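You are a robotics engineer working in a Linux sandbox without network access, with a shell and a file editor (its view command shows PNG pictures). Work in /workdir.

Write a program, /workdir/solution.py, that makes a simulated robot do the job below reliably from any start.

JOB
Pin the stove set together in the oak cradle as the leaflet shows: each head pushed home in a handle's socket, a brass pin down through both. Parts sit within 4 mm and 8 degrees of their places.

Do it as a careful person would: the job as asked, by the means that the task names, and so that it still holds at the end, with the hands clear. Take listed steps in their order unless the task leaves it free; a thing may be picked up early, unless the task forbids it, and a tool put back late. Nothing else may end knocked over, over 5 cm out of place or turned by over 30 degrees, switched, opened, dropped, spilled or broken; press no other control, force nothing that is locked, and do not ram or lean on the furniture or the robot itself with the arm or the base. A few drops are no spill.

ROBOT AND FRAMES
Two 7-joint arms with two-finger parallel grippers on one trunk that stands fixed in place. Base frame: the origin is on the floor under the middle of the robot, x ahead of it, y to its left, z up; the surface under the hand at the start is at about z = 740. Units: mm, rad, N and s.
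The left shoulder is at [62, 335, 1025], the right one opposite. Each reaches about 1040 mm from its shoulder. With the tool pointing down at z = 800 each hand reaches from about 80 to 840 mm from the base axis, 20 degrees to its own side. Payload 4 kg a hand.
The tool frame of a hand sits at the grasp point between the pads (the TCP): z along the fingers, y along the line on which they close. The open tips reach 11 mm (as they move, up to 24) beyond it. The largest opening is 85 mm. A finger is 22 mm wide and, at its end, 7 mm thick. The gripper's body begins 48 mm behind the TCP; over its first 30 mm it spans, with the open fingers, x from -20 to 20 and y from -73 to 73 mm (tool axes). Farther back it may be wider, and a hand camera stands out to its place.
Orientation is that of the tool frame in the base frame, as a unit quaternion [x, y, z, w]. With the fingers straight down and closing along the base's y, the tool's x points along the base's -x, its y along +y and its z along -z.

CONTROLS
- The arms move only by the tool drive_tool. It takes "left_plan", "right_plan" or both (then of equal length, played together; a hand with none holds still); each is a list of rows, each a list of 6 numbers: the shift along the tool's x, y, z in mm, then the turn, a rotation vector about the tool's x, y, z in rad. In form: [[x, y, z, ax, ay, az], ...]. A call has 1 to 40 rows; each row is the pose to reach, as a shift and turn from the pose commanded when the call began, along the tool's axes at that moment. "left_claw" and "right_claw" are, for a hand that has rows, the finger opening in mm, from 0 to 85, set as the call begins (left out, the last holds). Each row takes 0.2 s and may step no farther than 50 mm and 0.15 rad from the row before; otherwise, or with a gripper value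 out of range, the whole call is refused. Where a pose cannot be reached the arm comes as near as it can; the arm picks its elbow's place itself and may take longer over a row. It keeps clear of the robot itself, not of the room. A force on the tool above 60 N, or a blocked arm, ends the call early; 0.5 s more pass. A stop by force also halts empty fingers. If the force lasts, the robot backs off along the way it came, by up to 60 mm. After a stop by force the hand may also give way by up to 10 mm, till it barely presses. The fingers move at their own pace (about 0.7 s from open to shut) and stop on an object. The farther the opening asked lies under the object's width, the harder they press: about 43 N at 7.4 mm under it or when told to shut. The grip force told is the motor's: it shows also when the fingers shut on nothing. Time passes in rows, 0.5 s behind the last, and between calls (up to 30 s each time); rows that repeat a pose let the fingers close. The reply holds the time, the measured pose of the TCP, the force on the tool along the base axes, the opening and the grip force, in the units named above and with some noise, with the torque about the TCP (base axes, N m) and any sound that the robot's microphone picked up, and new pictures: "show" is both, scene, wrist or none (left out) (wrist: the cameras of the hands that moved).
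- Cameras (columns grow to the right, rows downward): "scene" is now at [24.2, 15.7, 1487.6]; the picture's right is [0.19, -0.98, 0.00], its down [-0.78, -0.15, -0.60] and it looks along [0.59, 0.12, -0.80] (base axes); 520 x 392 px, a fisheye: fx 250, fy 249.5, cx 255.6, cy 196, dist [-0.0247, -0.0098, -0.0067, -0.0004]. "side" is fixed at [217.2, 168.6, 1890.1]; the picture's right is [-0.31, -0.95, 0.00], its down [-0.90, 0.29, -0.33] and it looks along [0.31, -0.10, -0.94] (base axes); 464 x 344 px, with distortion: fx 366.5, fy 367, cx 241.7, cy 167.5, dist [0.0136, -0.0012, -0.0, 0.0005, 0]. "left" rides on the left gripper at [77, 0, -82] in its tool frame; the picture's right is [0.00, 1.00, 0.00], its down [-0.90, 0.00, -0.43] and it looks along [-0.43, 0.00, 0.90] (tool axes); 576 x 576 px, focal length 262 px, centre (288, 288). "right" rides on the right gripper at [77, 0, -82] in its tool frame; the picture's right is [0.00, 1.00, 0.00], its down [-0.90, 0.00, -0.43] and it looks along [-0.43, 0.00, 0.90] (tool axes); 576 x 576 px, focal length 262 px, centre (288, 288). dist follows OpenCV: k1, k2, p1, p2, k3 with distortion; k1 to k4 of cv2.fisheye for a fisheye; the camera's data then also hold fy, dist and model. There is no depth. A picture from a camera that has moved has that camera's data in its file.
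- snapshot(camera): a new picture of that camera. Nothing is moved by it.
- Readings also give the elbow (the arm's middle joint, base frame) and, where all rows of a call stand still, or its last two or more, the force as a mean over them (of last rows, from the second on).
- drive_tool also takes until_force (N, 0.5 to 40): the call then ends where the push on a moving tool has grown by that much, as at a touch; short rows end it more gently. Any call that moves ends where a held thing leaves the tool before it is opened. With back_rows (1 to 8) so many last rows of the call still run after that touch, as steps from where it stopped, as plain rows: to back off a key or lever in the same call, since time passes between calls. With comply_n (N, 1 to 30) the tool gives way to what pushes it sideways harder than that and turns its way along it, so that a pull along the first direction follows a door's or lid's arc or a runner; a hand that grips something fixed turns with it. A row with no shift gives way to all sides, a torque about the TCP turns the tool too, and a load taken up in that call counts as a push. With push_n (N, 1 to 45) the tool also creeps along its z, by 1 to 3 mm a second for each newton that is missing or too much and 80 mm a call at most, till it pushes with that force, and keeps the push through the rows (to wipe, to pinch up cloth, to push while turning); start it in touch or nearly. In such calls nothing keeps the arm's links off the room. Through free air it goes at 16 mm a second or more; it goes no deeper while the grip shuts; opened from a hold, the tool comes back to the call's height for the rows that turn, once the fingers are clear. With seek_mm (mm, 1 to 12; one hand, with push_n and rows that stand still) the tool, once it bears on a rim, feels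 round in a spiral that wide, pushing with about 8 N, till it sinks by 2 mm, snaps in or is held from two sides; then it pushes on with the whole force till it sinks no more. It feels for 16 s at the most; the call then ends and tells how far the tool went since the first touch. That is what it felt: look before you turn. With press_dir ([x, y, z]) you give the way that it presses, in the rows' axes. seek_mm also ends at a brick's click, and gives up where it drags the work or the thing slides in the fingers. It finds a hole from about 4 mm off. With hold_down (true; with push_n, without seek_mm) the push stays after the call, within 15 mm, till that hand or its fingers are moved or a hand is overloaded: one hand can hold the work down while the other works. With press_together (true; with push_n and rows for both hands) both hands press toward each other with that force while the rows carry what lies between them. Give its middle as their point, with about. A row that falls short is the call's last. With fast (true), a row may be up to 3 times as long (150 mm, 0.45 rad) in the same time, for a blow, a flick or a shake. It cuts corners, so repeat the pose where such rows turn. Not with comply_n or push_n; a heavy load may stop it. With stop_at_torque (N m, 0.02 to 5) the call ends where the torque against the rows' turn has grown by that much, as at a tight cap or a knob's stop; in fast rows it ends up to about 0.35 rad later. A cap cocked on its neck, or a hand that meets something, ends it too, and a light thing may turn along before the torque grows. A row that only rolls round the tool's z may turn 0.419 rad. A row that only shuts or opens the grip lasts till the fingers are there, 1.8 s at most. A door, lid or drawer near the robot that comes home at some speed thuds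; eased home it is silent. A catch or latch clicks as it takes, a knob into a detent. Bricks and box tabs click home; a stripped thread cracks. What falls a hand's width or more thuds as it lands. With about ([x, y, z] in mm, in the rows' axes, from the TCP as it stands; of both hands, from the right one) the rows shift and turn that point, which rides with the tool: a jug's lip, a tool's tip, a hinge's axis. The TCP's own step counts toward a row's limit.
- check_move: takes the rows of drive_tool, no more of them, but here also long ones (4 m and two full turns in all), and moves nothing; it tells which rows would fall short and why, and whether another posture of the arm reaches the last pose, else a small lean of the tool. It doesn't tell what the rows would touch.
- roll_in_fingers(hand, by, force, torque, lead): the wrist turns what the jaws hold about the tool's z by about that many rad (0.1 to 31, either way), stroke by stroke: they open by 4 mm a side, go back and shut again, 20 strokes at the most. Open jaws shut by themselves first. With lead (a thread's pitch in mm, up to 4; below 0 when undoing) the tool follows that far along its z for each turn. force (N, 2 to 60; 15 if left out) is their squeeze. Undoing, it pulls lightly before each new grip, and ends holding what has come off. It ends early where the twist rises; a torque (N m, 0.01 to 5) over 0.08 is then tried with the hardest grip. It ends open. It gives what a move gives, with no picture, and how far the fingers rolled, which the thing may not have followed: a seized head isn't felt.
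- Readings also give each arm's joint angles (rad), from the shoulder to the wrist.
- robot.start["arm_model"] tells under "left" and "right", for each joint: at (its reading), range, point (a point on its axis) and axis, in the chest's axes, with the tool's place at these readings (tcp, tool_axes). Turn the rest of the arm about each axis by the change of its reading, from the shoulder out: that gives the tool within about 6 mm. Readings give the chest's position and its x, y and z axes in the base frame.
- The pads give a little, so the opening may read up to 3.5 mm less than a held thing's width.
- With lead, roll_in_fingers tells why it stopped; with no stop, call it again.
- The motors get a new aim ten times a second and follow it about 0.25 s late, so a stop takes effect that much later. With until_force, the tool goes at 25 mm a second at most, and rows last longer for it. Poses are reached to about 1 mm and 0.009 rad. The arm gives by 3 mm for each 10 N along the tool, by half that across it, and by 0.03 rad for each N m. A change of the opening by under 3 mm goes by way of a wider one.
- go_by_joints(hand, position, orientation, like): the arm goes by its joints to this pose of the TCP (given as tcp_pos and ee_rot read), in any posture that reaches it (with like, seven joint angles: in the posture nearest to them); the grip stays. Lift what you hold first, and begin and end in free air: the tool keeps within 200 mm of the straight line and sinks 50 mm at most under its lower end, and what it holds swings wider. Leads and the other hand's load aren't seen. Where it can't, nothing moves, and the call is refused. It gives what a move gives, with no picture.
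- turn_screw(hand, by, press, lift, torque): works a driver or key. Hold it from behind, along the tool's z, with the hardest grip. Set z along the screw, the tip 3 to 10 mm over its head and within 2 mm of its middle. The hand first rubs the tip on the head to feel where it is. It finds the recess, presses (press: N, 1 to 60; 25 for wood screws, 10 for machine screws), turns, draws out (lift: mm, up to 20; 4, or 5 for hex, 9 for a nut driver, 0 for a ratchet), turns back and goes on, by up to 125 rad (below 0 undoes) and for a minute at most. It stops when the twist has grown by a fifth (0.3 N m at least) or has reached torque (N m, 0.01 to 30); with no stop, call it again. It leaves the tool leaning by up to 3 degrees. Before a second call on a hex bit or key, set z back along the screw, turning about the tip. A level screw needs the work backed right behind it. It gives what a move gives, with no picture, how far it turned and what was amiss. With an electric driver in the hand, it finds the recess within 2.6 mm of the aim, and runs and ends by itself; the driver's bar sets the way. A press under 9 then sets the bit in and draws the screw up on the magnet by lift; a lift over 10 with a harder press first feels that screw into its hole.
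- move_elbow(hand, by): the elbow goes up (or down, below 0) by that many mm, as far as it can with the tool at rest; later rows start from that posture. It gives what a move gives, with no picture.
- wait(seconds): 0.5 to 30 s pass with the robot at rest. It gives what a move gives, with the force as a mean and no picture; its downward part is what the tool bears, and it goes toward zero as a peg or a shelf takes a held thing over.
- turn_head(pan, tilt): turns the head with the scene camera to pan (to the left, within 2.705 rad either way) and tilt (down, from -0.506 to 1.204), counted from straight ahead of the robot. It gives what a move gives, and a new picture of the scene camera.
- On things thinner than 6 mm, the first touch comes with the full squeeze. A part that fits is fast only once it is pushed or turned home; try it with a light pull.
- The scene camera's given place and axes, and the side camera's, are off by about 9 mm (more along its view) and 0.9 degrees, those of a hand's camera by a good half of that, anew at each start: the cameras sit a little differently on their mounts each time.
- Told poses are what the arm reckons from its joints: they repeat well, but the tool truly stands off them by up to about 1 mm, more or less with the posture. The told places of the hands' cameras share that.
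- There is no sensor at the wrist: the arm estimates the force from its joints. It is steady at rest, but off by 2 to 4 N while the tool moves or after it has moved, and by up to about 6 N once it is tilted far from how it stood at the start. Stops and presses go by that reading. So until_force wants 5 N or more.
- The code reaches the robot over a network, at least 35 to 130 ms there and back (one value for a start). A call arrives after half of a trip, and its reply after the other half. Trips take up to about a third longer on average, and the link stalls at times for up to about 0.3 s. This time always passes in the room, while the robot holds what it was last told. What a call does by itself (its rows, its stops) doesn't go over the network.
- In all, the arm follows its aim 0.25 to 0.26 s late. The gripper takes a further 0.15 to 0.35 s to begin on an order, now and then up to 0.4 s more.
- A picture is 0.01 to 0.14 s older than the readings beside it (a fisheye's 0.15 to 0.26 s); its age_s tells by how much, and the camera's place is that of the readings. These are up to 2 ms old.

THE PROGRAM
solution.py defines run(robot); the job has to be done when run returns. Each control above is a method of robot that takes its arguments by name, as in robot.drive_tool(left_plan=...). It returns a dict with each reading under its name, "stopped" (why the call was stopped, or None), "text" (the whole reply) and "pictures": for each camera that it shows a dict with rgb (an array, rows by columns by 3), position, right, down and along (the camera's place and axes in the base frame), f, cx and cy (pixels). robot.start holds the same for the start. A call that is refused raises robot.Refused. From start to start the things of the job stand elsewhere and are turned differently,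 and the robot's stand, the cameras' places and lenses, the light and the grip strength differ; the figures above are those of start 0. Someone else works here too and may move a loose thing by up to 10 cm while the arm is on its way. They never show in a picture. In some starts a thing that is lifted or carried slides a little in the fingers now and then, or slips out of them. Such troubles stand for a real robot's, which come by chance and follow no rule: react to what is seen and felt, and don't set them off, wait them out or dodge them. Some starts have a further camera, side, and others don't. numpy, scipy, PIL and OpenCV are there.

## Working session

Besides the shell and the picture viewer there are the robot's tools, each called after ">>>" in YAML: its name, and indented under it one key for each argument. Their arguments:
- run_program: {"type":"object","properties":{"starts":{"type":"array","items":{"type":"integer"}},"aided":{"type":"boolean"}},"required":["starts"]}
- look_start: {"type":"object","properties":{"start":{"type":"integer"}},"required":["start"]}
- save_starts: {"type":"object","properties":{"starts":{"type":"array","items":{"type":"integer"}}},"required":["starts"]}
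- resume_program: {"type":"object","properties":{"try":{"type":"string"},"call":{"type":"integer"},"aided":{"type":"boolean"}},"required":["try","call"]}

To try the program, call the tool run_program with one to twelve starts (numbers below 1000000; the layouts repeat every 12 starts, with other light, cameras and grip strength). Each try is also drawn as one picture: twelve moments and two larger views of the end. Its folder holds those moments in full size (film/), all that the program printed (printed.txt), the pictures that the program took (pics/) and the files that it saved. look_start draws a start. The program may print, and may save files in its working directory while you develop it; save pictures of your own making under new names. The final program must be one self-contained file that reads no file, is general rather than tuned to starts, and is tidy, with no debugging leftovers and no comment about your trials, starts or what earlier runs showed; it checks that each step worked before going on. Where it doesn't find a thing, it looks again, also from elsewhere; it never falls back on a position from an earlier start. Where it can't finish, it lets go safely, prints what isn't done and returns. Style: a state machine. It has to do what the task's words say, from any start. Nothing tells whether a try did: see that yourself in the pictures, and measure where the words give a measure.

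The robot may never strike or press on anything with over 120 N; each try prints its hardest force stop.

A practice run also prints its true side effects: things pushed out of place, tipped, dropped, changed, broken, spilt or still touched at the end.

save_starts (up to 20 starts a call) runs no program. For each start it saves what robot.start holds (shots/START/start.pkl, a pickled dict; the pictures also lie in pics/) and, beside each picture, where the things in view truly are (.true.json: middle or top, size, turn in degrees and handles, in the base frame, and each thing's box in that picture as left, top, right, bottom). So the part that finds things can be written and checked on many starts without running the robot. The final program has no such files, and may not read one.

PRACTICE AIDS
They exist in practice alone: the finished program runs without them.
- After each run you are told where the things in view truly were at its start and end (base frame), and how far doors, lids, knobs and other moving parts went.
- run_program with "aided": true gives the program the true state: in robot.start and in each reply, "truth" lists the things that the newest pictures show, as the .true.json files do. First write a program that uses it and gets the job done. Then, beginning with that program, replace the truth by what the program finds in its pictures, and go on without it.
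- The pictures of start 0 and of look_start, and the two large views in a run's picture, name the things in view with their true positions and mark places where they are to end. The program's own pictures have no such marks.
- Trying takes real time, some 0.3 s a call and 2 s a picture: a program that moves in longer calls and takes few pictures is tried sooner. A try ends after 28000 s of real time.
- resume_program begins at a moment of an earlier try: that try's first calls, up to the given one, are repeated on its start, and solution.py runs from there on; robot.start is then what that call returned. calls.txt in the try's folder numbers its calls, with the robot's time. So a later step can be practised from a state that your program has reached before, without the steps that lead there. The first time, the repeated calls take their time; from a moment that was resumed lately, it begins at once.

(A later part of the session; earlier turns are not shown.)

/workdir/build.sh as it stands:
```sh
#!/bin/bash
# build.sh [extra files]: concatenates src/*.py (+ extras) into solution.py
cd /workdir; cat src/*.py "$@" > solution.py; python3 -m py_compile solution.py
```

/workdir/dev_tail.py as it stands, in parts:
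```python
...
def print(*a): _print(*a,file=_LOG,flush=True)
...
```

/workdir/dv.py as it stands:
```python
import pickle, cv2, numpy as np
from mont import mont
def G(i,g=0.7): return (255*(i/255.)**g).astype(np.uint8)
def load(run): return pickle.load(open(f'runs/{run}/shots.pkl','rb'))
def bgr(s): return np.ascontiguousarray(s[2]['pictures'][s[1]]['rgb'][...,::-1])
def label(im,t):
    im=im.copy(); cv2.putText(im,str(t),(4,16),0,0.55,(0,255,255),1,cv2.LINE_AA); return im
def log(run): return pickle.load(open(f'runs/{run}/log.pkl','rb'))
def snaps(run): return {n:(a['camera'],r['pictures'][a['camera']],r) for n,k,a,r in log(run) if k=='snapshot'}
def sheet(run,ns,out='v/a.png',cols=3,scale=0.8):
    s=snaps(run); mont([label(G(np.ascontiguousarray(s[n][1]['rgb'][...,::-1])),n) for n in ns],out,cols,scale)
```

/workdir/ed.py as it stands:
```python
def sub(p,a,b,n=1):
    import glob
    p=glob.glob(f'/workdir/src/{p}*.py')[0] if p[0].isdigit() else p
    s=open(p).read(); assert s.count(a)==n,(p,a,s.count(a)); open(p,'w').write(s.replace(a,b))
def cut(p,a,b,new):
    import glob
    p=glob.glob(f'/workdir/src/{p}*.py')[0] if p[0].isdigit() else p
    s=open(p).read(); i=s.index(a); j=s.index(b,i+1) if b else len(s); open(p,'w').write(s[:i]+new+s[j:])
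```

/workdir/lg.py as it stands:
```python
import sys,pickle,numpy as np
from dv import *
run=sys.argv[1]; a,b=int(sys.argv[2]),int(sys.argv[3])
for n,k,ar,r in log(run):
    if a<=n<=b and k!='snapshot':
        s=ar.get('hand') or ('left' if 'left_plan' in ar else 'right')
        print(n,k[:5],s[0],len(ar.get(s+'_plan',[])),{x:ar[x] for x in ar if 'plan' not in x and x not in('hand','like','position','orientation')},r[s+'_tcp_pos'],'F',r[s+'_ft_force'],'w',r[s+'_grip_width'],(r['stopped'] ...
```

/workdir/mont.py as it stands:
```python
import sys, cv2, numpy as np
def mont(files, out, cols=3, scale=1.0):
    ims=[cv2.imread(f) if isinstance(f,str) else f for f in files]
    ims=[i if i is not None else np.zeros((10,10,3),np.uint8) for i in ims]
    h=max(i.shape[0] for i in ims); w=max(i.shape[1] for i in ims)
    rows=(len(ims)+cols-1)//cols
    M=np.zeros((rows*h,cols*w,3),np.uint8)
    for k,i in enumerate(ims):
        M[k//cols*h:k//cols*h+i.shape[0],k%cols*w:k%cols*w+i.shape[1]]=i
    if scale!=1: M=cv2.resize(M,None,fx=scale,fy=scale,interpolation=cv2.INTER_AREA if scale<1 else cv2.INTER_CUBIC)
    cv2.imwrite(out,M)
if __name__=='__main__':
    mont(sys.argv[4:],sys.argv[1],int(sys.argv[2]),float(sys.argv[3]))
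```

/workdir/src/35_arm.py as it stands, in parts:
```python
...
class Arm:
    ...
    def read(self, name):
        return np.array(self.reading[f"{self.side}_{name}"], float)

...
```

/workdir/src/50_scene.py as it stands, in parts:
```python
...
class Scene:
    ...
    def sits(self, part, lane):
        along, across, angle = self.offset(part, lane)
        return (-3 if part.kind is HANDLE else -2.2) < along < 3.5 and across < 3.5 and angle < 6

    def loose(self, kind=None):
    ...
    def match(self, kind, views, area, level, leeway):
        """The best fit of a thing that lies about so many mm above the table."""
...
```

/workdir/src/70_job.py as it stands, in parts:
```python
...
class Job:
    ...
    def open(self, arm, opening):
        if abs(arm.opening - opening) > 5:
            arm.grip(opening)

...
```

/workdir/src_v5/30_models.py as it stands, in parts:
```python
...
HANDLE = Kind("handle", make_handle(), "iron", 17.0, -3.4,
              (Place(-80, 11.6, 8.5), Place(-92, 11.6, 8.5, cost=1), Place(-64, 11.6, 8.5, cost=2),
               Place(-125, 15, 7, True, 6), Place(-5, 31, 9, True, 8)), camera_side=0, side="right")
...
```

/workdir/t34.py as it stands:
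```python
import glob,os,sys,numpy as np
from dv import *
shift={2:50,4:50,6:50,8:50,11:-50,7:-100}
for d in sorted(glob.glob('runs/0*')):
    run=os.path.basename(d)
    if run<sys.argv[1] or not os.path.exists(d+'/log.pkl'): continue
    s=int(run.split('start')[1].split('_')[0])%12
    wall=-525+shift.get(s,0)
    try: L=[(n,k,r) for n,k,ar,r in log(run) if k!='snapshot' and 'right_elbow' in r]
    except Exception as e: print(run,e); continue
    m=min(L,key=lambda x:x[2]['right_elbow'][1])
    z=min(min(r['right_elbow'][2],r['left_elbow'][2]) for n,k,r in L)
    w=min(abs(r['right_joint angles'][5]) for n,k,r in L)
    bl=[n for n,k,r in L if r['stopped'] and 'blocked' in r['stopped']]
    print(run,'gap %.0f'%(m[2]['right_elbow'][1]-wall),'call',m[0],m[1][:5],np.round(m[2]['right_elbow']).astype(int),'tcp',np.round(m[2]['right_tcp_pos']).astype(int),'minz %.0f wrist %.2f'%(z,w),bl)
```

```bash
cd /workdir && grep -E "fit#.* (bro|sto).* v(29[3-9]|30[0-9]|38[1-9]|39)" runs/024_start33/dev.txt | cut -c1-120; grep -h -B12 "inspect>" runs/024_start{26,29,31,34,35}/dev.txt | grep " bro " | cut -c1-100; echo; grep -v "fit#" runs/024_start35/dev.txt | sed -n '/^#2[23][0-9]/,$p' | cut -c1-190 | head -50
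```

```text
     fit#122 bro v296 0.80/164 [4.4,-0.4,-0.2,-4.8,0.2,-0.1] x2
     fit#135 bro v300 0.43/575 [10.2,12.9,-0.5,-0.6,0.5,-0.7] x5
     fit#136 bro v300 0.80/550 [0.7,0.2,0.0,1.7,-0.2,0.3] x5
     fit#172 bro v383 0.82/111 [2.1,-0.1,-0.2,-3.8,-0.3,-0.0] x2
     fit#186 bro v387 0.42/592 [8.4,9.0,0.0,1.2,0.5,-3.6] x5
     fit#187 bro v387 0.81/548 [1.0,-0.2,0.0,1.8,-0.4,0.5] x5
     fit#71 bro v167 0.71/198 [0.2,-0.6,0.2,1.8,0.2,-0.4] x2
     fit#113 bro v244 0.66/148 [0.3,-0.4,-0.7,0.6,-0.0,-0.4] x2
     fit#90 bro v192 0.70/144 [0.4,-0.5,-0.1,1.9,-0.1,-0.9] x2
     fit#128 bro v264 0.76/88 [1.4,-0.5,-0.2,0.2,-0.1,-0.6] x2
     fit#84 bro v222 0.80/179 [0.4,-0.6,0.3,-1.2,0.1,-0.3] x2
     fit#124 bro v296 0.80/126 [1.2,0.7,0.1,-1.0,-0.8,-0.2] x2
     fit#114 bro v256 0.69/179 [0.1,-0.7,-0.1,3.6,0.1,-0.4] x2
     fit#154 bro v331 0.71/121 [0.1,-0.3,0.2,-0.9,-0.0,-0.1] x2
     fit#68 bro v167 0.72/185 [0.2,-0.0,-0.1,0.2,-0.1,-0.1] x2
     fit#182 bro v369 0.66/126 [0.1,-0.0,0.0,0.4,0.0,0.2] x2

#221-221 check>CHOOSE [-0.9, 0.7, 0.2] cpu0
the pin sits in the shovel lane
#222-221 choose>APPROACH r pin->poker c0.0 w12 p90 r0 sw120 o30 at [511.5, -275.7, 790.2][175.3, 88.1, 85.5] cpu4
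#229-229 grip>CARRY w12.8 cpu0
   STOP 232 drive_tool stopped in row 15 (right hand): the held thing left the tool; the commanded pose is now the measured one
the pin isn't in the fingers
#230-235 carry>SEARCH  cpu0
#236-251 search>CHOOSE missing [] cpu8
#252-251 choose>APPROACH r pin->[460.0, -180.0, 746.5][-90.0, 7.0, 0.0] c0.0 w12 p0 r0 sw15 o30 at [537.7, -196.8, 748.0][-117.5, 5.9, 0.3] cpu4
the pin isn't in the fingers
#261-264 grip>SEARCH w70.4 cpu0
#265-281 search>CHOOSE missing [] cpu9
#282-281 choose>APPROACH r pin->[460.0, -180.0, 746.5][-90.0, 7.0, 0.0] c0.0 w12 p0 r0 sw0 o30 at [530.8, -193.6, 748.0][-110.8, 6.6, -0.1] cpu2
#291-291 grip>CARRY w12.8 cpu0
#292-293 carry>SET_DOWN  cpu0
#294-296 set_down>RELEASE [-0.6,0.1,2.2,-0.0,0.1,-0.1] F[-2.0, -2.0, 4.0] cpu0
#301-300 choose>APPROACH r pin->poker c5.5 w12 p55 r0 sw0 o30 at [459.2, -178.7, 746.5][-89.9, 7.0, 0.0] cpu2
#309-309 grip>CARRY w12.8 cpu0
   STOP 311 drive_tool stopped in row 9 (right hand): the held thing left the tool; the commanded pose is now the measured one
   SOUND 311 heard: thud
the pin isn't in the fingers
#310-314 carry>SEARCH  cpu0
#315-330 search>CHOOSE missing ['shovel head', 'poker head'] cpu25
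#331-330 choose>SEARCH  cpu0
#331-343 search>CHOOSE missing [] cpu8
the shovel head sits in the shovel lane
the poker head sits in the poker lane
#344-343 choose>APPROACH r pin->poker c5.5 w12 p55 r0 sw0 o30 at [462.3, -163.3, 747.2][97.0, 6.7, -0.4] cpu2
#353-353 grip>CARRY w12.8 cpu0
#356-360 line_up>INSERT hold [-1.0,0.3,0.1,0.0,-1.1,-0.4] drift [-1.1,0.0,-0.4,0.1,-0.2,0.1] cpu1
#361-361 insert>RELEASE [3.9,1.0,1.0,0.1,0.3,-0.1] F[-2.0, -0.0, 2.0] cpu0
#365-365 check>CHOOSE [0.0, 0.6, 0.2] cpu0
the pin sits in the poker lane
#366-365 choose>INSPECT  cpu0
#366-371 inspect>CHOOSE [0.0,0.5,0.9] [-0.7,0.7,0.3] [-0.4,0.5,0.2] [-0.4,1.3,0.4] [-0.1,0.3,0.2] [-0.3,0.8,0.1] [-0.0,0.3,0.3] [2.5,1.0,0.5] [2.5,0.5,2.2] cpu2
#372-371 choose>FINISH  cpu0
The stove set is pinned together.
calls 372 time [843.9]
```

```bash
cd /workdir && cat > e11.py <<'E'
from ed import *
sub('50','''        return (-3 if part.kind is HANDLE else -2.2) < along < 3.5 and across < 3.5 and angle < 6
''','''        short, beyond = (3, 3.5) if part.kind is HANDLE else (2.2, 5.5)      # heads and pins can't go in too far
        return -short < along < beyond and across < 3.5 and angle < 6
''')
E
python3 e11.py && ./build.sh dev_tail.py && cat > chk.py <<'E'
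import sys,glob,re,pickle
for d in sorted(glob.glob('runs/%s_*'%sys.argv[1])):
    print(d[5:],open(d+'/printed.txt').read()[:300])
E
```

```text
(no output)
```

>>> run_program:
  starts: [24,25,27,28,30,32,37,45,46,47]

```text
start 24: the program ran to its end; ended at 948 s after 461 calls; force stops 0; side effects: none; picture: runs/025_start24/film.png
truly, at the start (base frame, mm): socket handle middle [696.0, -196.0, 751.0], turned 2.0 degrees; poker head middle [433.0, 380.0, 749.0], turned -72.0 degrees; brass pin middle [512.0, -226.0, 770.0], turned -90.0 degrees; socket handle middle [677.0, -272.0, 751.0], turned -6.0 degrees; shovel head middle [629.0, 377.0, 752.0], turned -86.0 degrees; brass pin middle [512.0, -269.0, 771.0], turned -90.0 degrees; socket handle middle [604.0, -382.0, 751.0], turned -5.0 degrees; stove broom head middle [802.0, 537.0, 752.0], turned -87.0 degrees; brass pin middle [513.0, -314.0, 771.0], turned -90.0 degrees
truly, at the end (base frame, mm): socket handle middle [638.0, -7.0, 786.0], turned -90.0 degrees; poker head middle [567.0, 164.0, 785.0], turned -90.0 degrees; socket handle middle [555.0, -6.0, 786.0], turned -90.0 degrees; shovel head middle [638.0, 161.0, 785.0], turned -90.0 degrees; socket handle middle [742.0, -7.0, 786.0], turned -90.0 degrees; stove broom head middle [744.0, 163.0, 785.0], turned -91.0 degrees
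['The stove set is pinned together.\n'] calls 461

start 25: the program ran to its end; ended at 613 s after 279 calls; force stops 0; side effects: none; picture: runs/025_start25/film.png
truly, at the start (base frame, mm): socket handle middle [674.0, -198.0, 751.0], turned -3.0 degrees; poker head middle [522.0, 345.0, 749.0], turned -86.0 degrees; brass pin middle [512.0, -226.0, 770.0], turned -90.0 degrees; socket handle middle [663.0, -262.0, 751.0], turned 0.0 degrees; shovel head middle [627.0, 386.0, 752.0], turned -93.0 degrees; brass pin middle [512.0, -269.0, 771.0], turned -90.0 degrees; socket handle middle [777.0, -344.0, 751.0], turned -10.0 degrees; stove broom head middle [881.0, 406.0, 752.0], turned 137.0 degrees; brass pin middle [513.0, -314.0, 771.0], turned -90.0 degrees; stove set leaflet middle [926.0, 49.0, 873.0], turned -90.0 degrees
truly, at the end (base frame, mm): socket handle middle [638.0, -6.0, 786.0], turned -90.0 degrees; poker head middle [569.0, 164.0, 785.0], turned -90.0 degrees; socket handle middle [742.0, -6.0, 786.0], turned -90.0 degrees; shovel head middle [638.0, 161.0, 785.0], turned -90.0 degrees; socket handle middle [555.0, -7.0, 786.0], turned -90.0 degrees; stove broom head middle [744.0, 164.0, 785.0], turned -91.0 degrees
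['The stove set is pinned together.\n'] calls 279

start 27: the program ran to its end; ended at 605 s after 272 calls; force stops 0; side effects: none; picture: runs/025_start27/film.png
truly, at the start (base frame, mm): socket handle middle [698.0, -159.0, 751.0], turned 2.0 degrees; poker head middle [673.0, 318.0, 749.0], turned -120.0 degrees; brass pin middle [562.0, -226.0, 770.0], turned -90.0 degrees; socket handle middle [752.0, -240.0, 751.0], turned 5.0 degrees; shovel head middle [446.0, 220.0, 752.0], turned 55.0 degrees; brass pin middle [562.0, -270.0, 771.0], turned -90.0 degrees; socket handle middle [717.0, -364.0, 751.0], turned 5.0 degrees; stove broom head middle [856.0, 516.0, 752.0], turned -10.0 degrees; brass pin middle [563.0, -314.0, 771.0], turned -90.0 degrees
truly, at the end (base frame, mm): socket handle middle [792.0, -7.0, 786.0], turned -90.0 degrees; poker head middle [619.0, 164.0, 785.0], turned -90.0 degrees; socket handle middle [605.0, -6.0, 786.0], turned -90.0 degrees; shovel head middle [689.0, 162.0, 785.0], turned -90.0 degrees; socket handle middle [688.0, -7.0, 786.0], turned -90.0 degrees; stove broom head middle [794.0, 163.0, 785.0], turned -91.0 degrees
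['The stove set is pinned together.\n'] calls 272

start 28: the program ran to its end; ended at 539 s after 258 calls; force stops 0; side effects: none; picture: runs/025_start28/film.png
truly, at the start (base frame, mm): socket handle middle [604.0, -116.0, 751.0], turned -8.0 degrees; poker head middle [481.0, 338.0, 749.0], turned -81.0 degrees; brass pin middle [512.0, -176.0, 770.0], turned -90.0 degrees; socket handle middle [674.0, -219.0, 751.0], turned 2.0 degrees; shovel head middle [368.0, 222.0, 752.0], turned 87.0 degrees; brass pin middle [512.0, -219.0, 771.0], turned -90.0 degrees; socket handle middle [586.0, -336.0, 751.0], turned 4.0 degrees; stove broom head middle [754.0, 537.0, 752.0], turned -12.0 degrees; brass pin middle [513.0, -264.0, 771.0], turned -90.0 degrees
truly, at the end (base frame, mm): socket handle middle [742.0, 44.0, 786.0], turned -90.0 degrees; poker head middle [568.0, 214.0, 785.0], turned -90.0 degrees; brass pin middle [556.0, 138.0, 788.0], turned -90.0 degrees; socket handle middle [555.0, 43.0, 786.0], turned -90.0 degrees; shovel head middle [639.0, 211.0, 785.0], turned -90.0 degrees; brass pin middle [638.0, 138.0, 788.0], turned -89.0 degrees; socket handle middle [638.0, 44.0, 786.0], turned -90.0 degrees; stove broom head middle [743.0, 214.0, 785.0], turned -91.0 degrees; brass pin middle [742.0, 138.0, 788.0], turned -62.0 degrees
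['The stove set is pinned together.\n'] calls 258

start 30: the program ran to its end; ended at 606 s after 282 calls; force stops 0; side effects: none; picture: runs/025_start30/film.png
truly, at the start (base frame, mm): socket handle middle [698.0, -115.0, 751.0], turned -8.0 degrees; poker head middle [454.0, 379.0, 749.0], turned -92.0 degrees; brass pin middle [512.0, -176.0, 770.0], turned -90.0 degrees; socket handle middle [674.0, -206.0, 751.0], turned -1.0 degrees; shovel head middle [625.0, 476.0, 752.0], turned -90.0 degrees; brass pin middle [512.0, -219.0, 771.0], turned -90.0 degrees; socket handle middle [599.0, -319.0, 751.0], turned -5.0 degrees; stove broom head middle [825.0, 481.0, 752.0], turned -18.0 degrees; brass pin middle [513.0, -264.0, 771.0], turned -90.0 degrees
truly, at the end (base frame, mm): socket handle middle [742.0, 43.0, 786.0], turned -90.0 degrees; poker head middle [568.0, 214.0, 785.0], turned -90.0 degrees; brass pin middle [556.0, 138.0, 788.0], turned -90.0 degrees; socket handle middle [638.0, 43.0, 786.0], turned -90.0 degrees; shovel head middle [639.0, 211.0, 785.0], turned -90.0 degrees; brass pin middle [639.0, 138.0, 788.0], turned -89.0 degrees; socket handle middle [555.0, 44.0, 786.0], turned -90.0 degrees; stove broom head middle [743.0, 213.0, 785.0], turned -90.0 degrees; brass pin middle [743.0, 138.0, 788.0], turned -61.0 degrees
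['The stove set is pinned together.\n'] calls 282

start 32: the program ran to its end; ended at 703 s after 339 calls; force stops 0; side effects: none; picture: runs/025_start32/film.png
truly, at the start (base frame, mm): socket handle middle [698.0, -107.0, 751.0], turned 1.0 degrees; poker head middle [410.0, 448.0, 749.0], turned -114.0 degrees; brass pin middle [512.0, -176.0, 770.0], turned -90.0 degrees; socket handle middle [772.0, -182.0, 751.0], turned 4.0 degrees; shovel head middle [631.0, 465.0, 752.0], turned -92.0 degrees; brass pin middle [512.0, -219.0, 771.0], turned -90.0 degrees; socket handle middle [743.0, -278.0, 751.0], turned 10.0 degrees; stove broom head middle [859.0, 493.0, 752.0], turned 153.0 degrees; brass pin middle [513.0, -264.0, 771.0], turned -90.0 degrees
truly, at the end (base frame, mm): socket handle middle [742.0, 43.0, 786.0], turned -90.0 degrees; poker head middle [566.0, 214.0, 785.0], turned -89.0 degrees; socket handle middle [555.0, 44.0, 786.0], turned -90.0 degrees; shovel head middle [638.0, 211.0, 785.0], turned -90.0 degrees; socket handle middle [638.0, 44.0, 786.0], turned -90.0 degrees; stove broom head middle [742.0, 213.0, 785.0], turned -91.0 degrees; brass pin middle [741.0, 138.0, 788.0], turned -62.0 degrees
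['The stove set is pinned together.\n'] calls 339

start 37: the program ran to its end; ended at 618 s after 276 calls; force stops 0; side effects: none; picture: runs/025_start37/film.png
truly, at the start (base frame, mm): socket handle middle [674.0, -198.0, 751.0], turned -3.0 degrees; poker head middle [522.0, 345.0, 749.0], turned -86.0 degrees; brass pin middle [512.0, -226.0, 770.0], turned -90.0 degrees; socket handle middle [663.0, -262.0, 751.0], turned 0.0 degrees; shovel head middle [627.0, 386.0, 752.0], turned -93.0 degrees; brass pin middle [512.0, -269.0, 771.0], turned -90.0 degrees; socket handle middle [777.0, -344.0, 751.0], turned -10.0 degrees; stove broom head middle [881.0, 406.0, 752.0], turned 137.0 degrees; brass pin middle [513.0, -314.0, 771.0], turned -90.0 degrees
truly, at the end (base frame, mm): socket handle middle [638.0, -6.0, 786.0], turned -90.0 degrees; poker head middle [568.0, 164.0, 785.0], turned -90.0 degrees; socket handle middle [742.0, -6.0, 786.0], turned -90.0 degrees; shovel head middle [638.0, 161.0, 785.0], turned -90.0 degrees; socket handle middle [555.0, -6.0, 786.0], turned -90.0 degrees; stove broom head middle [743.0, 163.0, 785.0], turned -91.0 degrees
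['The stove set is pinned together.\n'] calls 276

start 45: the program ran to its end; ended at 613 s after 304 calls; force stops 0; side effects: none; picture: runs/025_start45/film.png
truly, at the start (base frame, mm): socket handle middle [672.0, -175.0, 751.0], turned -1.0 degrees; poker head middle [494.0, 437.0, 749.0], turned -77.0 degrees; brass pin middle [512.0, -226.0, 770.0], turned -90.0 degrees; socket handle middle [724.0, -258.0, 751.0], turned -10.0 degrees; shovel head middle [673.0, 272.0, 752.0], turned -7.0 degrees; brass pin middle [512.0, -269.0, 771.0], turned -90.0 degrees; socket handle middle [694.0, -364.0, 751.0], turned 9.0 degrees; stove broom head middle [883.0, 424.0, 752.0], turned -67.0 degrees; brass pin middle [513.0, -314.0, 771.0], turned -90.0 degrees
truly, at the end (base frame, mm): socket handle middle [742.0, -6.0, 786.0], turned -90.0 degrees; poker head middle [568.0, 164.0, 785.0], turned -90.0 degrees; brass pin middle [555.0, 88.0, 788.0], turned -60.0 degrees; socket handle middle [638.0, -6.0, 786.0], turned -90.0 degrees; shovel head middle [638.0, 161.0, 785.0], turned -90.0 degrees; brass pin middle [638.0, 88.0, 788.0], turned -60.0 degrees; socket handle middle [555.0, -6.0, 786.0], turned -90.0 degrees; stove broom head middle [743.0, 165.0, 785.0], turned -90.0 degrees; brass pin middle [742.0, 88.0, 788.0], turned -118.0 degrees
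['The stove set is pinned together.\n'] calls 304

start 46: the program ran to its end; ended at 638 s after 302 calls; force stops 0; side effects: none; picture: runs/025_start46/film.png
truly, at the start (base frame, mm): socket handle middle [624.0, -162.0, 751.0], turned 4.0 degrees; poker head middle [536.0, 326.0, 749.0], turned -68.0 degrees; brass pin middle [562.0, -226.0, 770.0], turned -90.0 degrees; socket handle middle [732.0, -282.0, 751.0], turned -1.0 degrees; shovel head middle [709.0, 450.0, 752.0], turned -99.0 degrees; brass pin middle [562.0, -270.0, 771.0], turned -90.0 degrees; socket handle middle [714.0, -390.0, 751.0], turned -3.0 degrees; stove broom head middle [920.0, 502.0, 752.0], turned 35.0 degrees; brass pin middle [563.0, -314.0, 771.0], turned -90.0 degrees
truly, at the end (base frame, mm): socket handle middle [793.0, -6.0, 786.0], turned -90.0 degrees; poker head middle [617.0, 164.0, 785.0], turned -90.0 degrees; socket handle middle [605.0, -7.0, 786.0], turned -90.0 degrees; shovel head middle [688.0, 161.0, 785.0], turned -90.0 degrees; socket handle middle [688.0, -7.0, 786.0], turned -90.0 degrees; stove broom head middle [794.0, 164.0, 785.0], turned -91.0 degrees
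['The stove set is pinned together.\n'] calls 302

start 47: the program ran to its end; ended at 600 s after 252 calls; force stops 0; side effects: none; picture: runs/025_start47/film.png
truly, at the start (base frame, mm): socket handle middle [661.0, -205.0, 751.0], turned -2.0 degrees; poker head middle [516.0, 356.0, 749.0], turned -91.0 degrees; brass pin middle [512.0, -276.0, 770.0], turned -90.0 degrees; socket handle middle [748.0, -307.0, 751.0], turned -3.0 degrees; shovel head middle [657.0, 378.0, 752.0], turned -90.0 degrees; brass pin middle [512.0, -319.0, 771.0], turned -90.0 degrees; socket handle middle [761.0, -428.0, 751.0], turned 13.0 degrees; stove broom head middle [793.0, 387.0, 752.0], turned 105.0 degrees; brass pin middle [513.0, -364.0, 771.0], turned -90.0 degrees
truly, at the end (base frame, mm): socket handle middle [742.0, -57.0, 786.0], turned -90.0 degrees; poker head middle [567.0, 114.0, 785.0], turned -90.0 degrees; socket handle middle [638.0, -56.0, 786.0], turned -90.0 degrees; shovel head middle [638.0, 112.0, 785.0], turned -89.0 degrees; socket handle middle [555.0, -56.0, 786.0], turned -90.0 degrees; stove broom head middle [741.0, 114.0, 785.0], turned -90.0 degrees
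['The stove set is pinned together.\n'] calls 252
```

```bash
cd /workdir; python3 sm.py 025 short | cut -c1-1000; python3 t34.py 025 | cut -c1-60,100-140
```

```text
025_start24 S0.87 |rHA ok |rHA ok |rHA ok |lBR ok |lSH ok |lPO STOP154(left tool) search |lPO ok #191:choose>INSPECT insp |rPI STOP210(left tool) snd210 search |rPI #242:carry>PUT_ASIDE #245:put_aside>CARRY #245:carry>PUT_ASIDE #247:put_aside>CARRY #247:carry>PUT_ASIDE #249:put_aside>CARRY #249:carry>PUT_ASIDE #251:put_aside>CARRY #251:carry>PUT_ASIDE #253:put_aside>CARRY #253:carry>PUT_ASIDE #255:put_aside>CARRY #255:carry>PUT_ASIDE #257:put_aside>CARRY #257:carry>PUT_ASIDE #259:put_aside>CARRY #259:carry>PUT_ASIDE #261:put_aside>CARRY #261:carry>PUT_ASIDE #263:put_aside>CARRY #263:carry>PUT_ASIDE #265:put_aside>CARRY #265:carry>PUT_ASIDE #267:put_aside>CARRY #267:carry>PUT_ASIDE #269:put_aside>LOWER #273:check>SEARCH search |rPI*stage |rPI*stage |rPI ok |rPI(c6.5) #344:descend>SEARCH search |rPI(c6.5) #371:descend>SEARCH search |rPI(c10.8) ok |rPI*stage |rPI(c5.5) ok #455:choose>INSPECT insp OK calls 461 time [948.1]
025_start25 S0.86 |rHA ok |rHA ok |rHA ok |lBR*stage |lBR*stage |lBR |lBR ok |lSH ok |lPO ok #186:choose>INSPECT insp |rPI #214:insert>LINE_UP ok |rPI ok |rPI ok #274:choose>INSPECT insp OK calls 279 time [613.3]
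025_start27 S0.93 |rHA(c5.5) ok |rHA ok |rHA ok |lBR(c4.2) [-3.1,0.1,3.3] |lBR #125:grip>INSERT ok |lPO*stage |lSH ok |lPO ok #191:choose>INSPECT insp |rPI ok |rPI ok |rPI ok #267:choose>INSPECT insp OK calls 272 time [605.4]
025_start28 S0.78 |rHA [-0.5,1.3,5.4] |rHA ok |rHA ok |lBR [-0.9,0.5,3.5] |lSH ok |lPO ok #171:choose>INSPECT insp |rPI ok |rPI ok |rPI ok #253:choose>INSPECT insp OK calls 258 time [539.4]
025_start30 S0.80 |rHA(c4.5) ok |rHA ok |rHA ok |lBR STOP100(left tool) snd100 search |lBR #117:descend>SEARCH search |lBR(c5.4) [0.3,0.3,4.1] |lSH ok |lPO ok #197:choose>INSPECT insp |rPI ok |rPI ok |rPI ok #277:choose>INSPECT insp OK calls 282 time [606.4]
025_start32 S0.84 |rHA(c6.2) ok |rHA ok |rHA ok |lBR*stage #102:carry>PUT_ASIDE #103:put_aside>CARRY |lBR*stage |lBR #133:descend>SEARCH search |lBR STOP157(left tool) search |lBR STOP179(left tool) search |lBR ok |lSH ok |lPO ok #257:choose>INSPECT insp |rPI ok |rPI ok |rPI ok #334:choose>INSPECT insp OK calls 339 time [702.7]
025_start37 S0.83 |rHA [-0.5,0.8,4.6] |rHA ok |rHA ok |lBR*stage |lBR*stage |lBR ok |lSH ok |lPO ok #192:choose>INSPECT insp |rPI ok |rPI ok |rPI ok #271:choose>INSPECT insp OK calls 276 time [617.9]
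025_start45 S0.83 |rHA ok |rHA ok |rHA ok |lSH*stage |lBR(c6.6) |lBR*stage |lBR ok |lSH #161:descend>SEARCH search |lSH ok |lPO ok #222:choose>INSPECT insp |rPI ok |rPI ok |rPI ok #299:choose>INSPECT insp OK calls 304 time [612.8]
025_start46 S0.68 |lBR*stage #36:carry>PUT_ASIDE #37:put_aside>CARRY |rHA(c5.1) ok |rHA |rHA ok |rHA ok |lBR ok |lSH ok |lPO STOP182(left tool) search |lPO ok #219:choose>INSPECT insp |rPI ok |rPI ok |rPI ok #297:choose>INSPECT insp OK calls 302 time [638.1]
025_start47 S0.86 |rHA(c5) ok |rHA ok |rHA ok |lBR(c5) ok |lSH ok |lPO ok #167:choose>INSPECT insp |rPI ok |rPI ok |rPI ok #247:choose>INSPECT insp OK calls 252 time [599.5]
025_start24 gap 99 call 438 drive [ 331 -426 1332] tcp [ 460
025_start25 gap 56 call 1 go_by [ 194 -469 1399] tcp [ 457 -
025_start27 gap 45 call 1 go_by [ 246 -480 1371] tcp [ 473 -
025_start28 gap 57 call 1 go_by [ 149 -418 1427] tcp [ 400 -
025_start30 gap 68 call 1 go_by [ 199 -407 1414] tcp [ 474 -
025_start32 gap 51 call 1 go_by [ 228 -424 1399] tcp [ 483 -
025_start37 gap 135 call 205 drive [ 277 -390 1380] tcp [ 50
025_start45 gap 132 call 235 drive [ 278 -393 1379] tcp [ 50
025_start46 gap 54 call 1 go_by [ 201 -471 1395] tcp [ 459 -
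025_start47 gap 95 call 1 go_by [ 195 -480 1394] tcp [ 453 -
```

```bash
cd /workdir && grep -v "fit#" runs/025_start24/dev.txt | sed -n '/^#2[0-9][0-9]/,$p' | cut -c1-170 | awk '!/put_aside>CARRY|carry>PUT_ASIDE/ || c++<5' | head -48; python3 lg.py 025_start24 238 250 | cut -c1-170
```

```text
#206-206 grip>CARRY w12.8 cpu0
   STOP 210 drive_tool stopped in row 10 (right hand): the held thing left the tool; the commanded pose is now the measured one
   SOUND 210 heard: thud
the pin isn't in the fingers
#207-213 carry>SEARCH  cpu0
#214-229 search>CHOOSE missing [] cpu4
#230-229 choose>APPROACH r pin->broom c2.6 w12 p68 r0 sw90 o30 at [512.3, -268.5, 789.2][111.7, 89.7, 21.6] cpu5
#241-241 grip>CARRY w13.2 cpu0
#242-244 carry>PUT_ASIDE  cpu0
#245-244 put_aside>CARRY r pin->[512.3, -314.1, 789.6][111.6, 89.7, 21.6] c0.0 w12 p68 r0 sw90 o30 at [689.4, 6.1, 868.0][-173.3, 89.4, 6.4] cpu1
#245-246 carry>PUT_ASIDE  cpu0
#247-246 put_aside>CARRY r pin->[512.3, -314.1, 789.6][111.6, 89.7, 21.6] c0.0 w12 p68 r0 sw90 o30 at [687.9, 5.6, 870.2][-173.3, 89.4, 6.4] cpu1
#247-248 carry>PUT_ASIDE  cpu0
#269-268 put_aside>LOWER  cpu0
#273-273 check>SEARCH  cpu0
#274-291 search>CHOOSE missing [] cpu4
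#292-291 choose>APPROACH r pin->[660.0, -230.0, 746.5][-90.0, 7.0, 0.0] c0.0 w12 p0 r0 sw0 o30 at [703.7, -21.2, 759.3][-170.1, 5.5, -0.0] cpu4
#297-296 choose>APPROACH r pin->[660.0, -230.0, 746.5][-90.0, 7.0, 0.0] c0.0 w12 p0 r0 sw5 o30 at [704.0, -21.2, 759.3][-170.0, 5.5, -0.0] cpu3
#303-303 grip>CARRY w12.8 cpu0
#304-306 carry>SET_DOWN  cpu0
#307-309 set_down>RELEASE [-0.6,0.0,3.1,-0.0,0.1,-0.2] F[-0.0, -2.0, -2.0] cpu0
#314-313 choose>APPROACH r pin->broom c2.6 w12 p68 r0 sw90 o30 at [512.2, -225.7, 790.0][95.0, 89.6, 5.0] cpu4
#324-324 grip>CARRY w12.8 cpu0
#328-335 line_up>INSERT hold [0.9,0.1,-1.0,0.0,-1.5,0.7] drift [1.2,-1.3,-1.1,-0.0,0.0,0.0] cpu1
#336-336 insert>RELEASE [2.8,0.3,0.1,0.0,0.3,0.1] F[-2.0, -4.0, 4.0] cpu0
#340-340 check>CHOOSE [0.1, 0.2, 0.3] cpu0
the pin sits in the broom lane
#341-340 choose>APPROACH r pin->shovel c6.5 w12 p55 r0 sw5 o30 at [659.7, -227.8, 747.1][-90.0, 7.2, 0.0] cpu2
#344-348 descend>SEARCH  cpu0
#349-365 search>CHOOSE missing [] cpu4
#366-365 choose>APPROACH r pin->shovel c6.5 w12 p55 r0 sw5 o30 at [659.9, -227.9, 747.1][-90.1, 6.8, -0.0] cpu2
#371-375 descend>SEARCH  cpu0
#376-392 search>CHOOSE missing [] cpu5
#393-392 choose>APPROACH r pin->shovel c10.8 w12 p48 r0 sw20 o39 at [659.8, -228.0, 747.1][-90.0, 6.8, -0.0] cpu2
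#402-402 grip>CARRY w12.8 cpu0
#406-410 line_up>INSERT hold [2.4,-0.4,0.1,-0.0,-0.5,-0.1] drift [0.8,-1.1,-1.6,-0.0,0.1,-0.0] cpu1
#411-411 insert>RELEASE [8.2,0.2,0.4,-0.0,0.0,-0.2] F[0.0, -1.0, -2.0] cpu0
#415-415 check>CHOOSE [0.2, 1.0, 0.2] cpu0
the pin sits in the shovel lane
#416-415 choose>APPROACH r pin->[460.0, -130.0, 746.5][90.0, 7.0, 0.0] c0.0 w5 p0 r0 sw15 o10 at [489.3, -209.5, 748.1][68.9, 6.2, -0.1] cpu16
#426-426 grip>CARRY w5.2 cpu0
#427-428 carry>SET_DOWN  cpu0
#429-431 set_down>RELEASE [-0.1,-0.3,4.3,0.1,0.1,-0.0] F[0.0, -2.0, -2.0] cpu0
#436-435 choose>APPROACH r pin->poker c5.5 w12 p55 r0 sw0 o30 at [460.7, -128.8, 746.4][89.4, 7.0, -0.1] cpu2
#444-444 grip>CARRY w12.8 cpu0
#447-449 line_up>INSERT hold [0.3,-0.1,0.7,-0.0,-0.5,-0.1] drift [0.3,-1.1,-1.6,0.0,-0.1,0.1] cpu0
#450-450 insert>RELEASE [5.5,0.5,0.8,-0.2,0.4,0.0] F[-2.0, -3.0, 2.0] cpu0
#454-454 check>CHOOSE [-0.1, 0.5, 0.1] cpu0
239 drive r 2 {'until_force': 8} [503.7, -268.3, 811.8] F [0.9, -2.1, -0.1] w 30.4 
241 drive r 3 {'right_claw': 0.0} [502.7, -268.5, 811.4] F [0.1, 0.3, -1.1] w 13.2 
242 drive r 6 {} [503.4, -268.5, 831.3] F [0.0, 0.2, -1.8] w 13.2 
243 drive r 7 {} [503.5, -268.5, 890.8] F [-1.5, -1.7, -2.1] w 13.2 
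244 drive r 18 {} [682.0, 6.1, 886.9] F [0.8, -1.2, -2.9] w 13.2 
245 drive r 2 {} [681.9, 5.8, 889.6] F [-1.3, -2.6, -2.7] w 13.2 
246 drive r 19 {} [680.5, 5.6, 889.1] F [-0.4, -1.0, -2.4] w 13.2 
247 drive r 2 {} [680.7, 5.5, 889.4] F [0.0, -1.4, -2.7] w 13.2 
248 drive r 19 {} [679.5, 4.0, 889.5] F [1.2, -1.7, -2.3] w 13.2 
249 drive r 2 {} [679.6, 4.1, 889.5] F [-0.3, -3.1, -1.6] w 13.2 
250 drive r 18 {} [677.9, 2.8, 889.3] F [0.3, -0.9, -2.7] w 13.2 
```

```bash
cd /workdir && head -32 runs/025_start46/dev.txt | cut -c1-200; python3 lg.py 025_start46 34 40 | cut -c1-170; grep -v "fit#" runs/025_start32/dev.txt | grep -A9 "^#9[0-9]-.*broom" | head -12 | cut -c1-170;  python3 lg.py 025_start32 100 104 | cut -c1-170
```

```text
     fit#0 pin v3 0.79/411 [1.1,3.5,0.6,3.7,0.2,2.1] x5
     fit#1 bro v3 0.74/426 [-0.9,-0.8,-0.6,1.0,1.5,-1.1] x5
     fit#2 bro v3 0.33/789 [5.0,-1.4,-0.5,3.5,0.1,-1.1] x5
     fit#3 bro v3 0.55/426 [5.6,-2.1,-1.7,2.2,-1.8,-0.6] x5
     fit#4 bro v3 0.67/424 [-0.4,-0.7,-0.8,1.1,0.2,-0.2] x5
     fit#5 bro v3 0.55/428 [6.5,-2.3,-4.2,3.1,-1.2,-0.6] x5
     fit#6 bro v3 0.78/426 [3.2,-2.2,-13.0,-3.5,3.4,-0.8] x5
     fit#7 sho v3 0.86/1054 [-5.0,1.5,0.9,-0.3,-0.2,1.0] x5
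     fit#8 han v3 0.80/519 [-3.9,-2.4,0.7,-0.5,0.5,-0.3] x5
     fit#9 han v3 0.75/490 [-0.1,1.7,-0.4,2.0,-0.1,-0.8] x5
     fit#10 han v3 0.78/722 [-2.0,-0.9,0.1,-0.3,0.3,-0.2] x5
     fit#11 han v3 0.72/696 [0.2,0.2,0.1,-0.5,-0.1,0.2] x5
     fit#12 han v3 0.83/503 [-3.5,-4.9,0.7,0.0,0.4,-2.7] x5
     fit#13 han v3 0.78/486 [-0.2,1.2,0.2,0.4,0.0,-0.7] x5
     fit#14 pok v3 0.82/1098 [-1.5,0.2,1.4,0.3,0.3,0.4] x5
     fit#15 pok v3 0.79/1068 [-0.2,0.4,-0.0,3.2,-0.1,-0.5] x5
     fit#16 pok v3 0.81/1017 [-0.2,-0.3,-0.0,5.8,0.1,0.6] x5
     fit#17 pin v3 0.78/85 [-0.4,0.5,-0.6,0.0,0.0,0.0] x5
     fit#18 pin v3 0.82/84 [-1.8,0.8,0.3,0.0,-0.0,0.0] x5
     fit#19 pin v3 0.71/119 [-0.8,-0.5,0.3,0.0,0.0,-0.0] x5
     fit#20 pin v3 0.77/131 [4.4,-0.2,0.2,0.2,-3.6,3.2] x5
#1-25 survey>CHOOSE [687.6, 88.8, 740.1][0.1, 0.0, -0.0] 0.68 ['[1.1,4.3,2.4,0.3,0.0,-0.3]', '[3.2,2.1,-3.2,-0.3,0.3,-0.1]'] parts 9 cpu31
#26-25 choose>APPROACH l broom head->[610.0, 420.0, 752.3][-45.0, 0.0, 0.0] c0.0 w26 p44 r0 sw20 o54 at [984.0, 546.6, 747.0][34.7, 2.2, -0.3] cpu6
     fit#21 bro v30 0.84/193 [-1.9,-0.1,2.1,-0.9,-2.0,-0.1]
     fit#22 bro v34 0.79/127 [-0.6,-0.2,0.1,-0.1,-0.1,0.0]
#35-35 grip>CARRY w26.4 cpu0
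#36-36 carry>PUT_ASIDE  cpu0
#37-36 put_aside>CARRY l broom head->[410.0, 520.0, 752.3][90.0, 0.0, 0.0] c0.0 w26 p44 r0 sw20 o54 at [988.6, 535.2, 835.6][14.6, -0.6, -1.3] cpu2
#37-38 carry>SET_DOWN  cpu0
     fit#23 bro v39 0.95/75 [-5.3,0.1,-0.4,0.2,0.4,0.3]
#39-41 set_down>RELEASE [0.1,-0.1,2.1,-0.2,0.4,0.1] F[-0.0, -2.0, -0.0] cpu0
     fit#24 bro v45 0.82/232 [2.3,-1.0,-1.5,-1.0,-1.7,-0.8]
35 drive l 3 {'left_claw': 0.0} [948.0, 524.7, 765.0] F [-2.6, -1.5, 1.3] w 26.4 
36 drive l 9 {} [948.2, 525.0, 848.6] F [-1.9, -0.6, -2.1] w 26.4 
37 drive l 2 {} [947.8, 525.1, 851.1] F [-1.7, -0.8, -1.7] w 26.4 
38 drive l 23 {} [410.2, 480.1, 851.7] F [-0.4, -3.9, -1.2] w 25.2 
40 drive l 7 {} [409.9, 483.2, 795.9] F [-1.1, -4.2, -0.3] w 25.2 
#91-90 choose>APPROACH l broom head->[760.0, 470.0, 752.3][-90.0, 0.0, 0.0] c0.0 w26 p-24 r5 sw0 o44 at [793.1, 528.6, 752.2][152.6, -0.9, -1.4] cpu11
#101-101 grip>CARRY w27.0 cpu0
#102-102 carry>PUT_ASIDE  cpu0
#103-102 put_aside>CARRY l broom head->[810.0, 520.0, 752.3][180.0, 0.0, 0.0] c0.0 w26 p-24 r5 sw0 o44 at [792.9, 527.1, 836.9][152.7, -0.2, 0.5] cpu0
#103-104 carry>SET_DOWN  cpu0
#105-107 set_down>RELEASE [-1.0,-0.4,0.5,-0.3,0.3,-0.4] F[2.0, -0.0, 4.0] cpu0
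#112-111 choose>APPROACH l broom head->[760.0, 470.0, 752.3][-90.0, 0.0, 0.0] c0.0 w26 p-16 r0 sw0 o44 at [810.4, 519.7, 752.4][179.1, 0.8, 2.1] cpu4
#118-118 grip>CARRY w24.7 cpu0
#119-121 carry>SET_DOWN  cpu0
#122-124 set_down>RELEASE [-1.1,0.3,0.9,0.1,0.3,-0.1] F[2.0, -1.0, 1.0] cpu0
101 drive l 3 {'left_claw': 0.0} [817.0, 516.5, 769.7] F [3.6, 0.4, 3.4] w 27.0 
102 drive l 9 {} [816.5, 516.7, 853.3] F [2.2, -1.2, 1.3] w 27.0 
103 drive l 2 {} [816.5, 516.7, 853.1] F [2.0, -1.3, 1.3] w 27.0 
104 drive l 8 {} [835.6, 521.5, 853.2] F [3.1, 0.6, 1.5] w 27.0 
```

```bash
cd /workdir && python3 - <<'E'
from dv import *
import re
for n,k,ar,r in log('025_start24'):
    if n in (241,243,244,245,246,248,324,326,327):
        extra=[l for l in r['text'].split('\n') if not re.match(r'(left_|right_|time_s|chest|head)',l)]
        print(n,r['right_joint angles'],r['right_elbow'],r['right_tcp_pos'],extra, r['time_s'])
import pickle
st=pickle.load(open('shots/0/start.pkl','rb')); print(st['arm_model']['right']['range'])
E
```

```text
241 [0.311, 0.527, 0.173, 2.224, -0.829, 0.028, -2.494] [264.1, -270.0, 1387.9] [502.7, -268.5, 811.4] ["right joints allow a turn about the tool's z of: [1.047, -6.283]"] 493.9
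243 [0.726, 0.38, 0.703, 2.152, -0.606, 0.363, -2.712] [183.9, -229.0, 1414.1] [503.5, -268.5, 890.8] ["right joints allow a turn about the tool's z of: [0.873, -6.283]"] 497.6
244 [1.079, 1.414, 1.843, 1.136, -1.571, 1.51, -3.054] [268.9, 30.8, 1084.1] [682.0, 6.1, 886.9] ['right hand out of reach, approached as far as the arm can: row 13 (row 13: joint 7 at its end (1 is at the shoulder); short by 15.0 mm and 0.0 rad)', "right joints allow a turn about the tool's z of: [0.0, -6.109]"] 501.4
245 [1.08, 1.4, 1.826, 1.133, -1.552, 1.499, -3.056] [268.1, 30.0, 1089.9] [681.9, 5.8, 889.6] ["right joints allow a turn about the tool's z of: [0.0, -6.109]"] 503.7
246 [1.08, 1.415, 1.854, 1.14, -1.576, 1.52, -3.053] [268.2, 31.1, 1084.1] [680.5, 5.6, 889.1] ['right hand out of reach, approached as far as the arm can: row 1 (row 1: joint 7 at its end (1 is at the shoulder); short by 6.0 mm and 0.035 rad)', "right joints allow a turn about the tool's z of: [0.0, -6.109]"] 504.4
248 [1.082, 1.414, 1.854, 1.147, -1.571, 1.518, -3.058] [266.9, 32.0, 1084.0] [679.5, 4.0, 889.5] ['right hand out of reach, approached as far as the arm can: row 1 (row 1: joint 7 at its end (1 is at the shoulder); short by 6.0 mm and 0.035 rad)', "right joints allow a turn about the tool's z of: [0.0, -6.109]"] 507.6
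324 [0.403, 0.539, 0.14, 2.187, 0.508, 0.061, 2.349] [261.2, -250.0, 1384.9] [502.6, -225.9, 811.0] ["right joints allow a turn about the tool's z of: [6.283, -1.571]"] 671.3
326 [0.265, 0.346, -0.044, 2.103, 0.356, 0.349, 2.529] [198.9, -298.1, 1420.9] [501.7, -225.7, 891.9] ["right joints allow a turn about the tool's z of: [6.283, -1.396]"] 675.2
327 [0.63, 1.168, -0.056, 0.447, 0.298, 1.227, 2.436] [375.9, -106.1, 1190.2] [737.3, 89.3, 889.8] ["right joints allow a turn about the tool's z of: [5.585, -0.698]"] 679.2
[[-3.05433, 3.05433], [-2.19911, 2.19911], [-3.05433, 3.05433], [0.03491, 2.53073], [-3.05433, 3.05433], [-2.04204, 2.04204], [-3.05433, 3.05433]]
```

```bash
cd /workdir && ls runs/025_start46/pics | head -24 | tr '\n' ' '; cat ov.py | head -30; sed -n 1,40p dv.py
```

```text
000_left.json 000_left.png 000_right.json 000_right.png 000_scene.json 000_scene.png 000_side.json 000_side.png 005_right.json 005_right.png 008_right.json 008_right.png 011_right.json 011_right.png 015_left.json 015_left.png 018_left.json 018_left.png 020_left.json 020_left.png 023_left.json 023_left.png 026_left.json 026_left.png """ov.py RUN fit numbers...: overlays of logged fits"""
from core import *
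import sys
run=sys.argv[1]; F=pickle.load(open(f'runs/{run}/fits.pkl','rb')); V=views(run,{'left':FA('left'),'right':FA('right')})
K={k.name:k for k in (CRADLE,BLOCK,HANDLE,BROOM,SHOVEL,POKER,PIN)}; ims=[]
full='full' in sys.argv
for a in sys.argv[2:]:
    if a=='full': continue
    if a[0]=='v': v=V[int(a[1:])]; ims.append(draw(v,[],box=(0,0,576,576),tag=a)); continue
    name,pose,start,sup,seen,vs=F[int(a)]
    for n,tool,mount in vs[:3]:
        v=V[n]; v.tool=tool; v.arm.mount=mount; v.free=v.beside_fingers()
        ims.append(draw(v,[Body(K[name].shape,pose)],tag='%s v%d %.2f'%(a,n,sup),box=(0,0,576,576) if full else None,pad=25))
mont(ims,'v/a.png',3)
import pickle, cv2, numpy as np
from mont import mont
def G(i,g=0.7): return (255*(i/255.)**g).astype(np.uint8)
def load(run): return pickle.load(open(f'runs/{run}/shots.pkl','rb'))
def bgr(s): return np.ascontiguousarray(s[2]['pictures'][s[1]]['rgb'][...,::-1])
def label(im,t):
    im=im.copy(); cv2.putText(im,str(t),(4,16),0,0.55,(0,255,255),1,cv2.LINE_AA); return im
def log(run): return pickle.load(open(f'runs/{run}/log.pkl','rb'))
def snaps(run): return {n:(a['camera'],r['pictures'][a['camera']],r) for n,k,a,r in log(run) if k=='snapshot'}
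def sheet(run,ns,out='v/a.png',cols=3,scale=0.8):
    s=snaps(run); mont([label(G(np.ascontiguousarray(s[n][1]['rgb'][...,::-1])),n) for n in ns],out,cols,scale)
```

```bash
cd /workdir && python3 - <<'E'
from dv import *
s=snaps('025_start46'); ns=sorted(s)[:11]; print(ns,[s[n][0][0] for n in ns])
sheet('025_start46',[ns[i] for i in (4,5,6,8,9,10)],cols=3,scale=0.7)
E
```

```text
[3, 5, 7, 10, 12, 14, 16, 18, 21, 23, 25] ['r', 'r', 'r', 'l', 'l', 'l', 'l', 'l', 'r', 'r', 'r']
```

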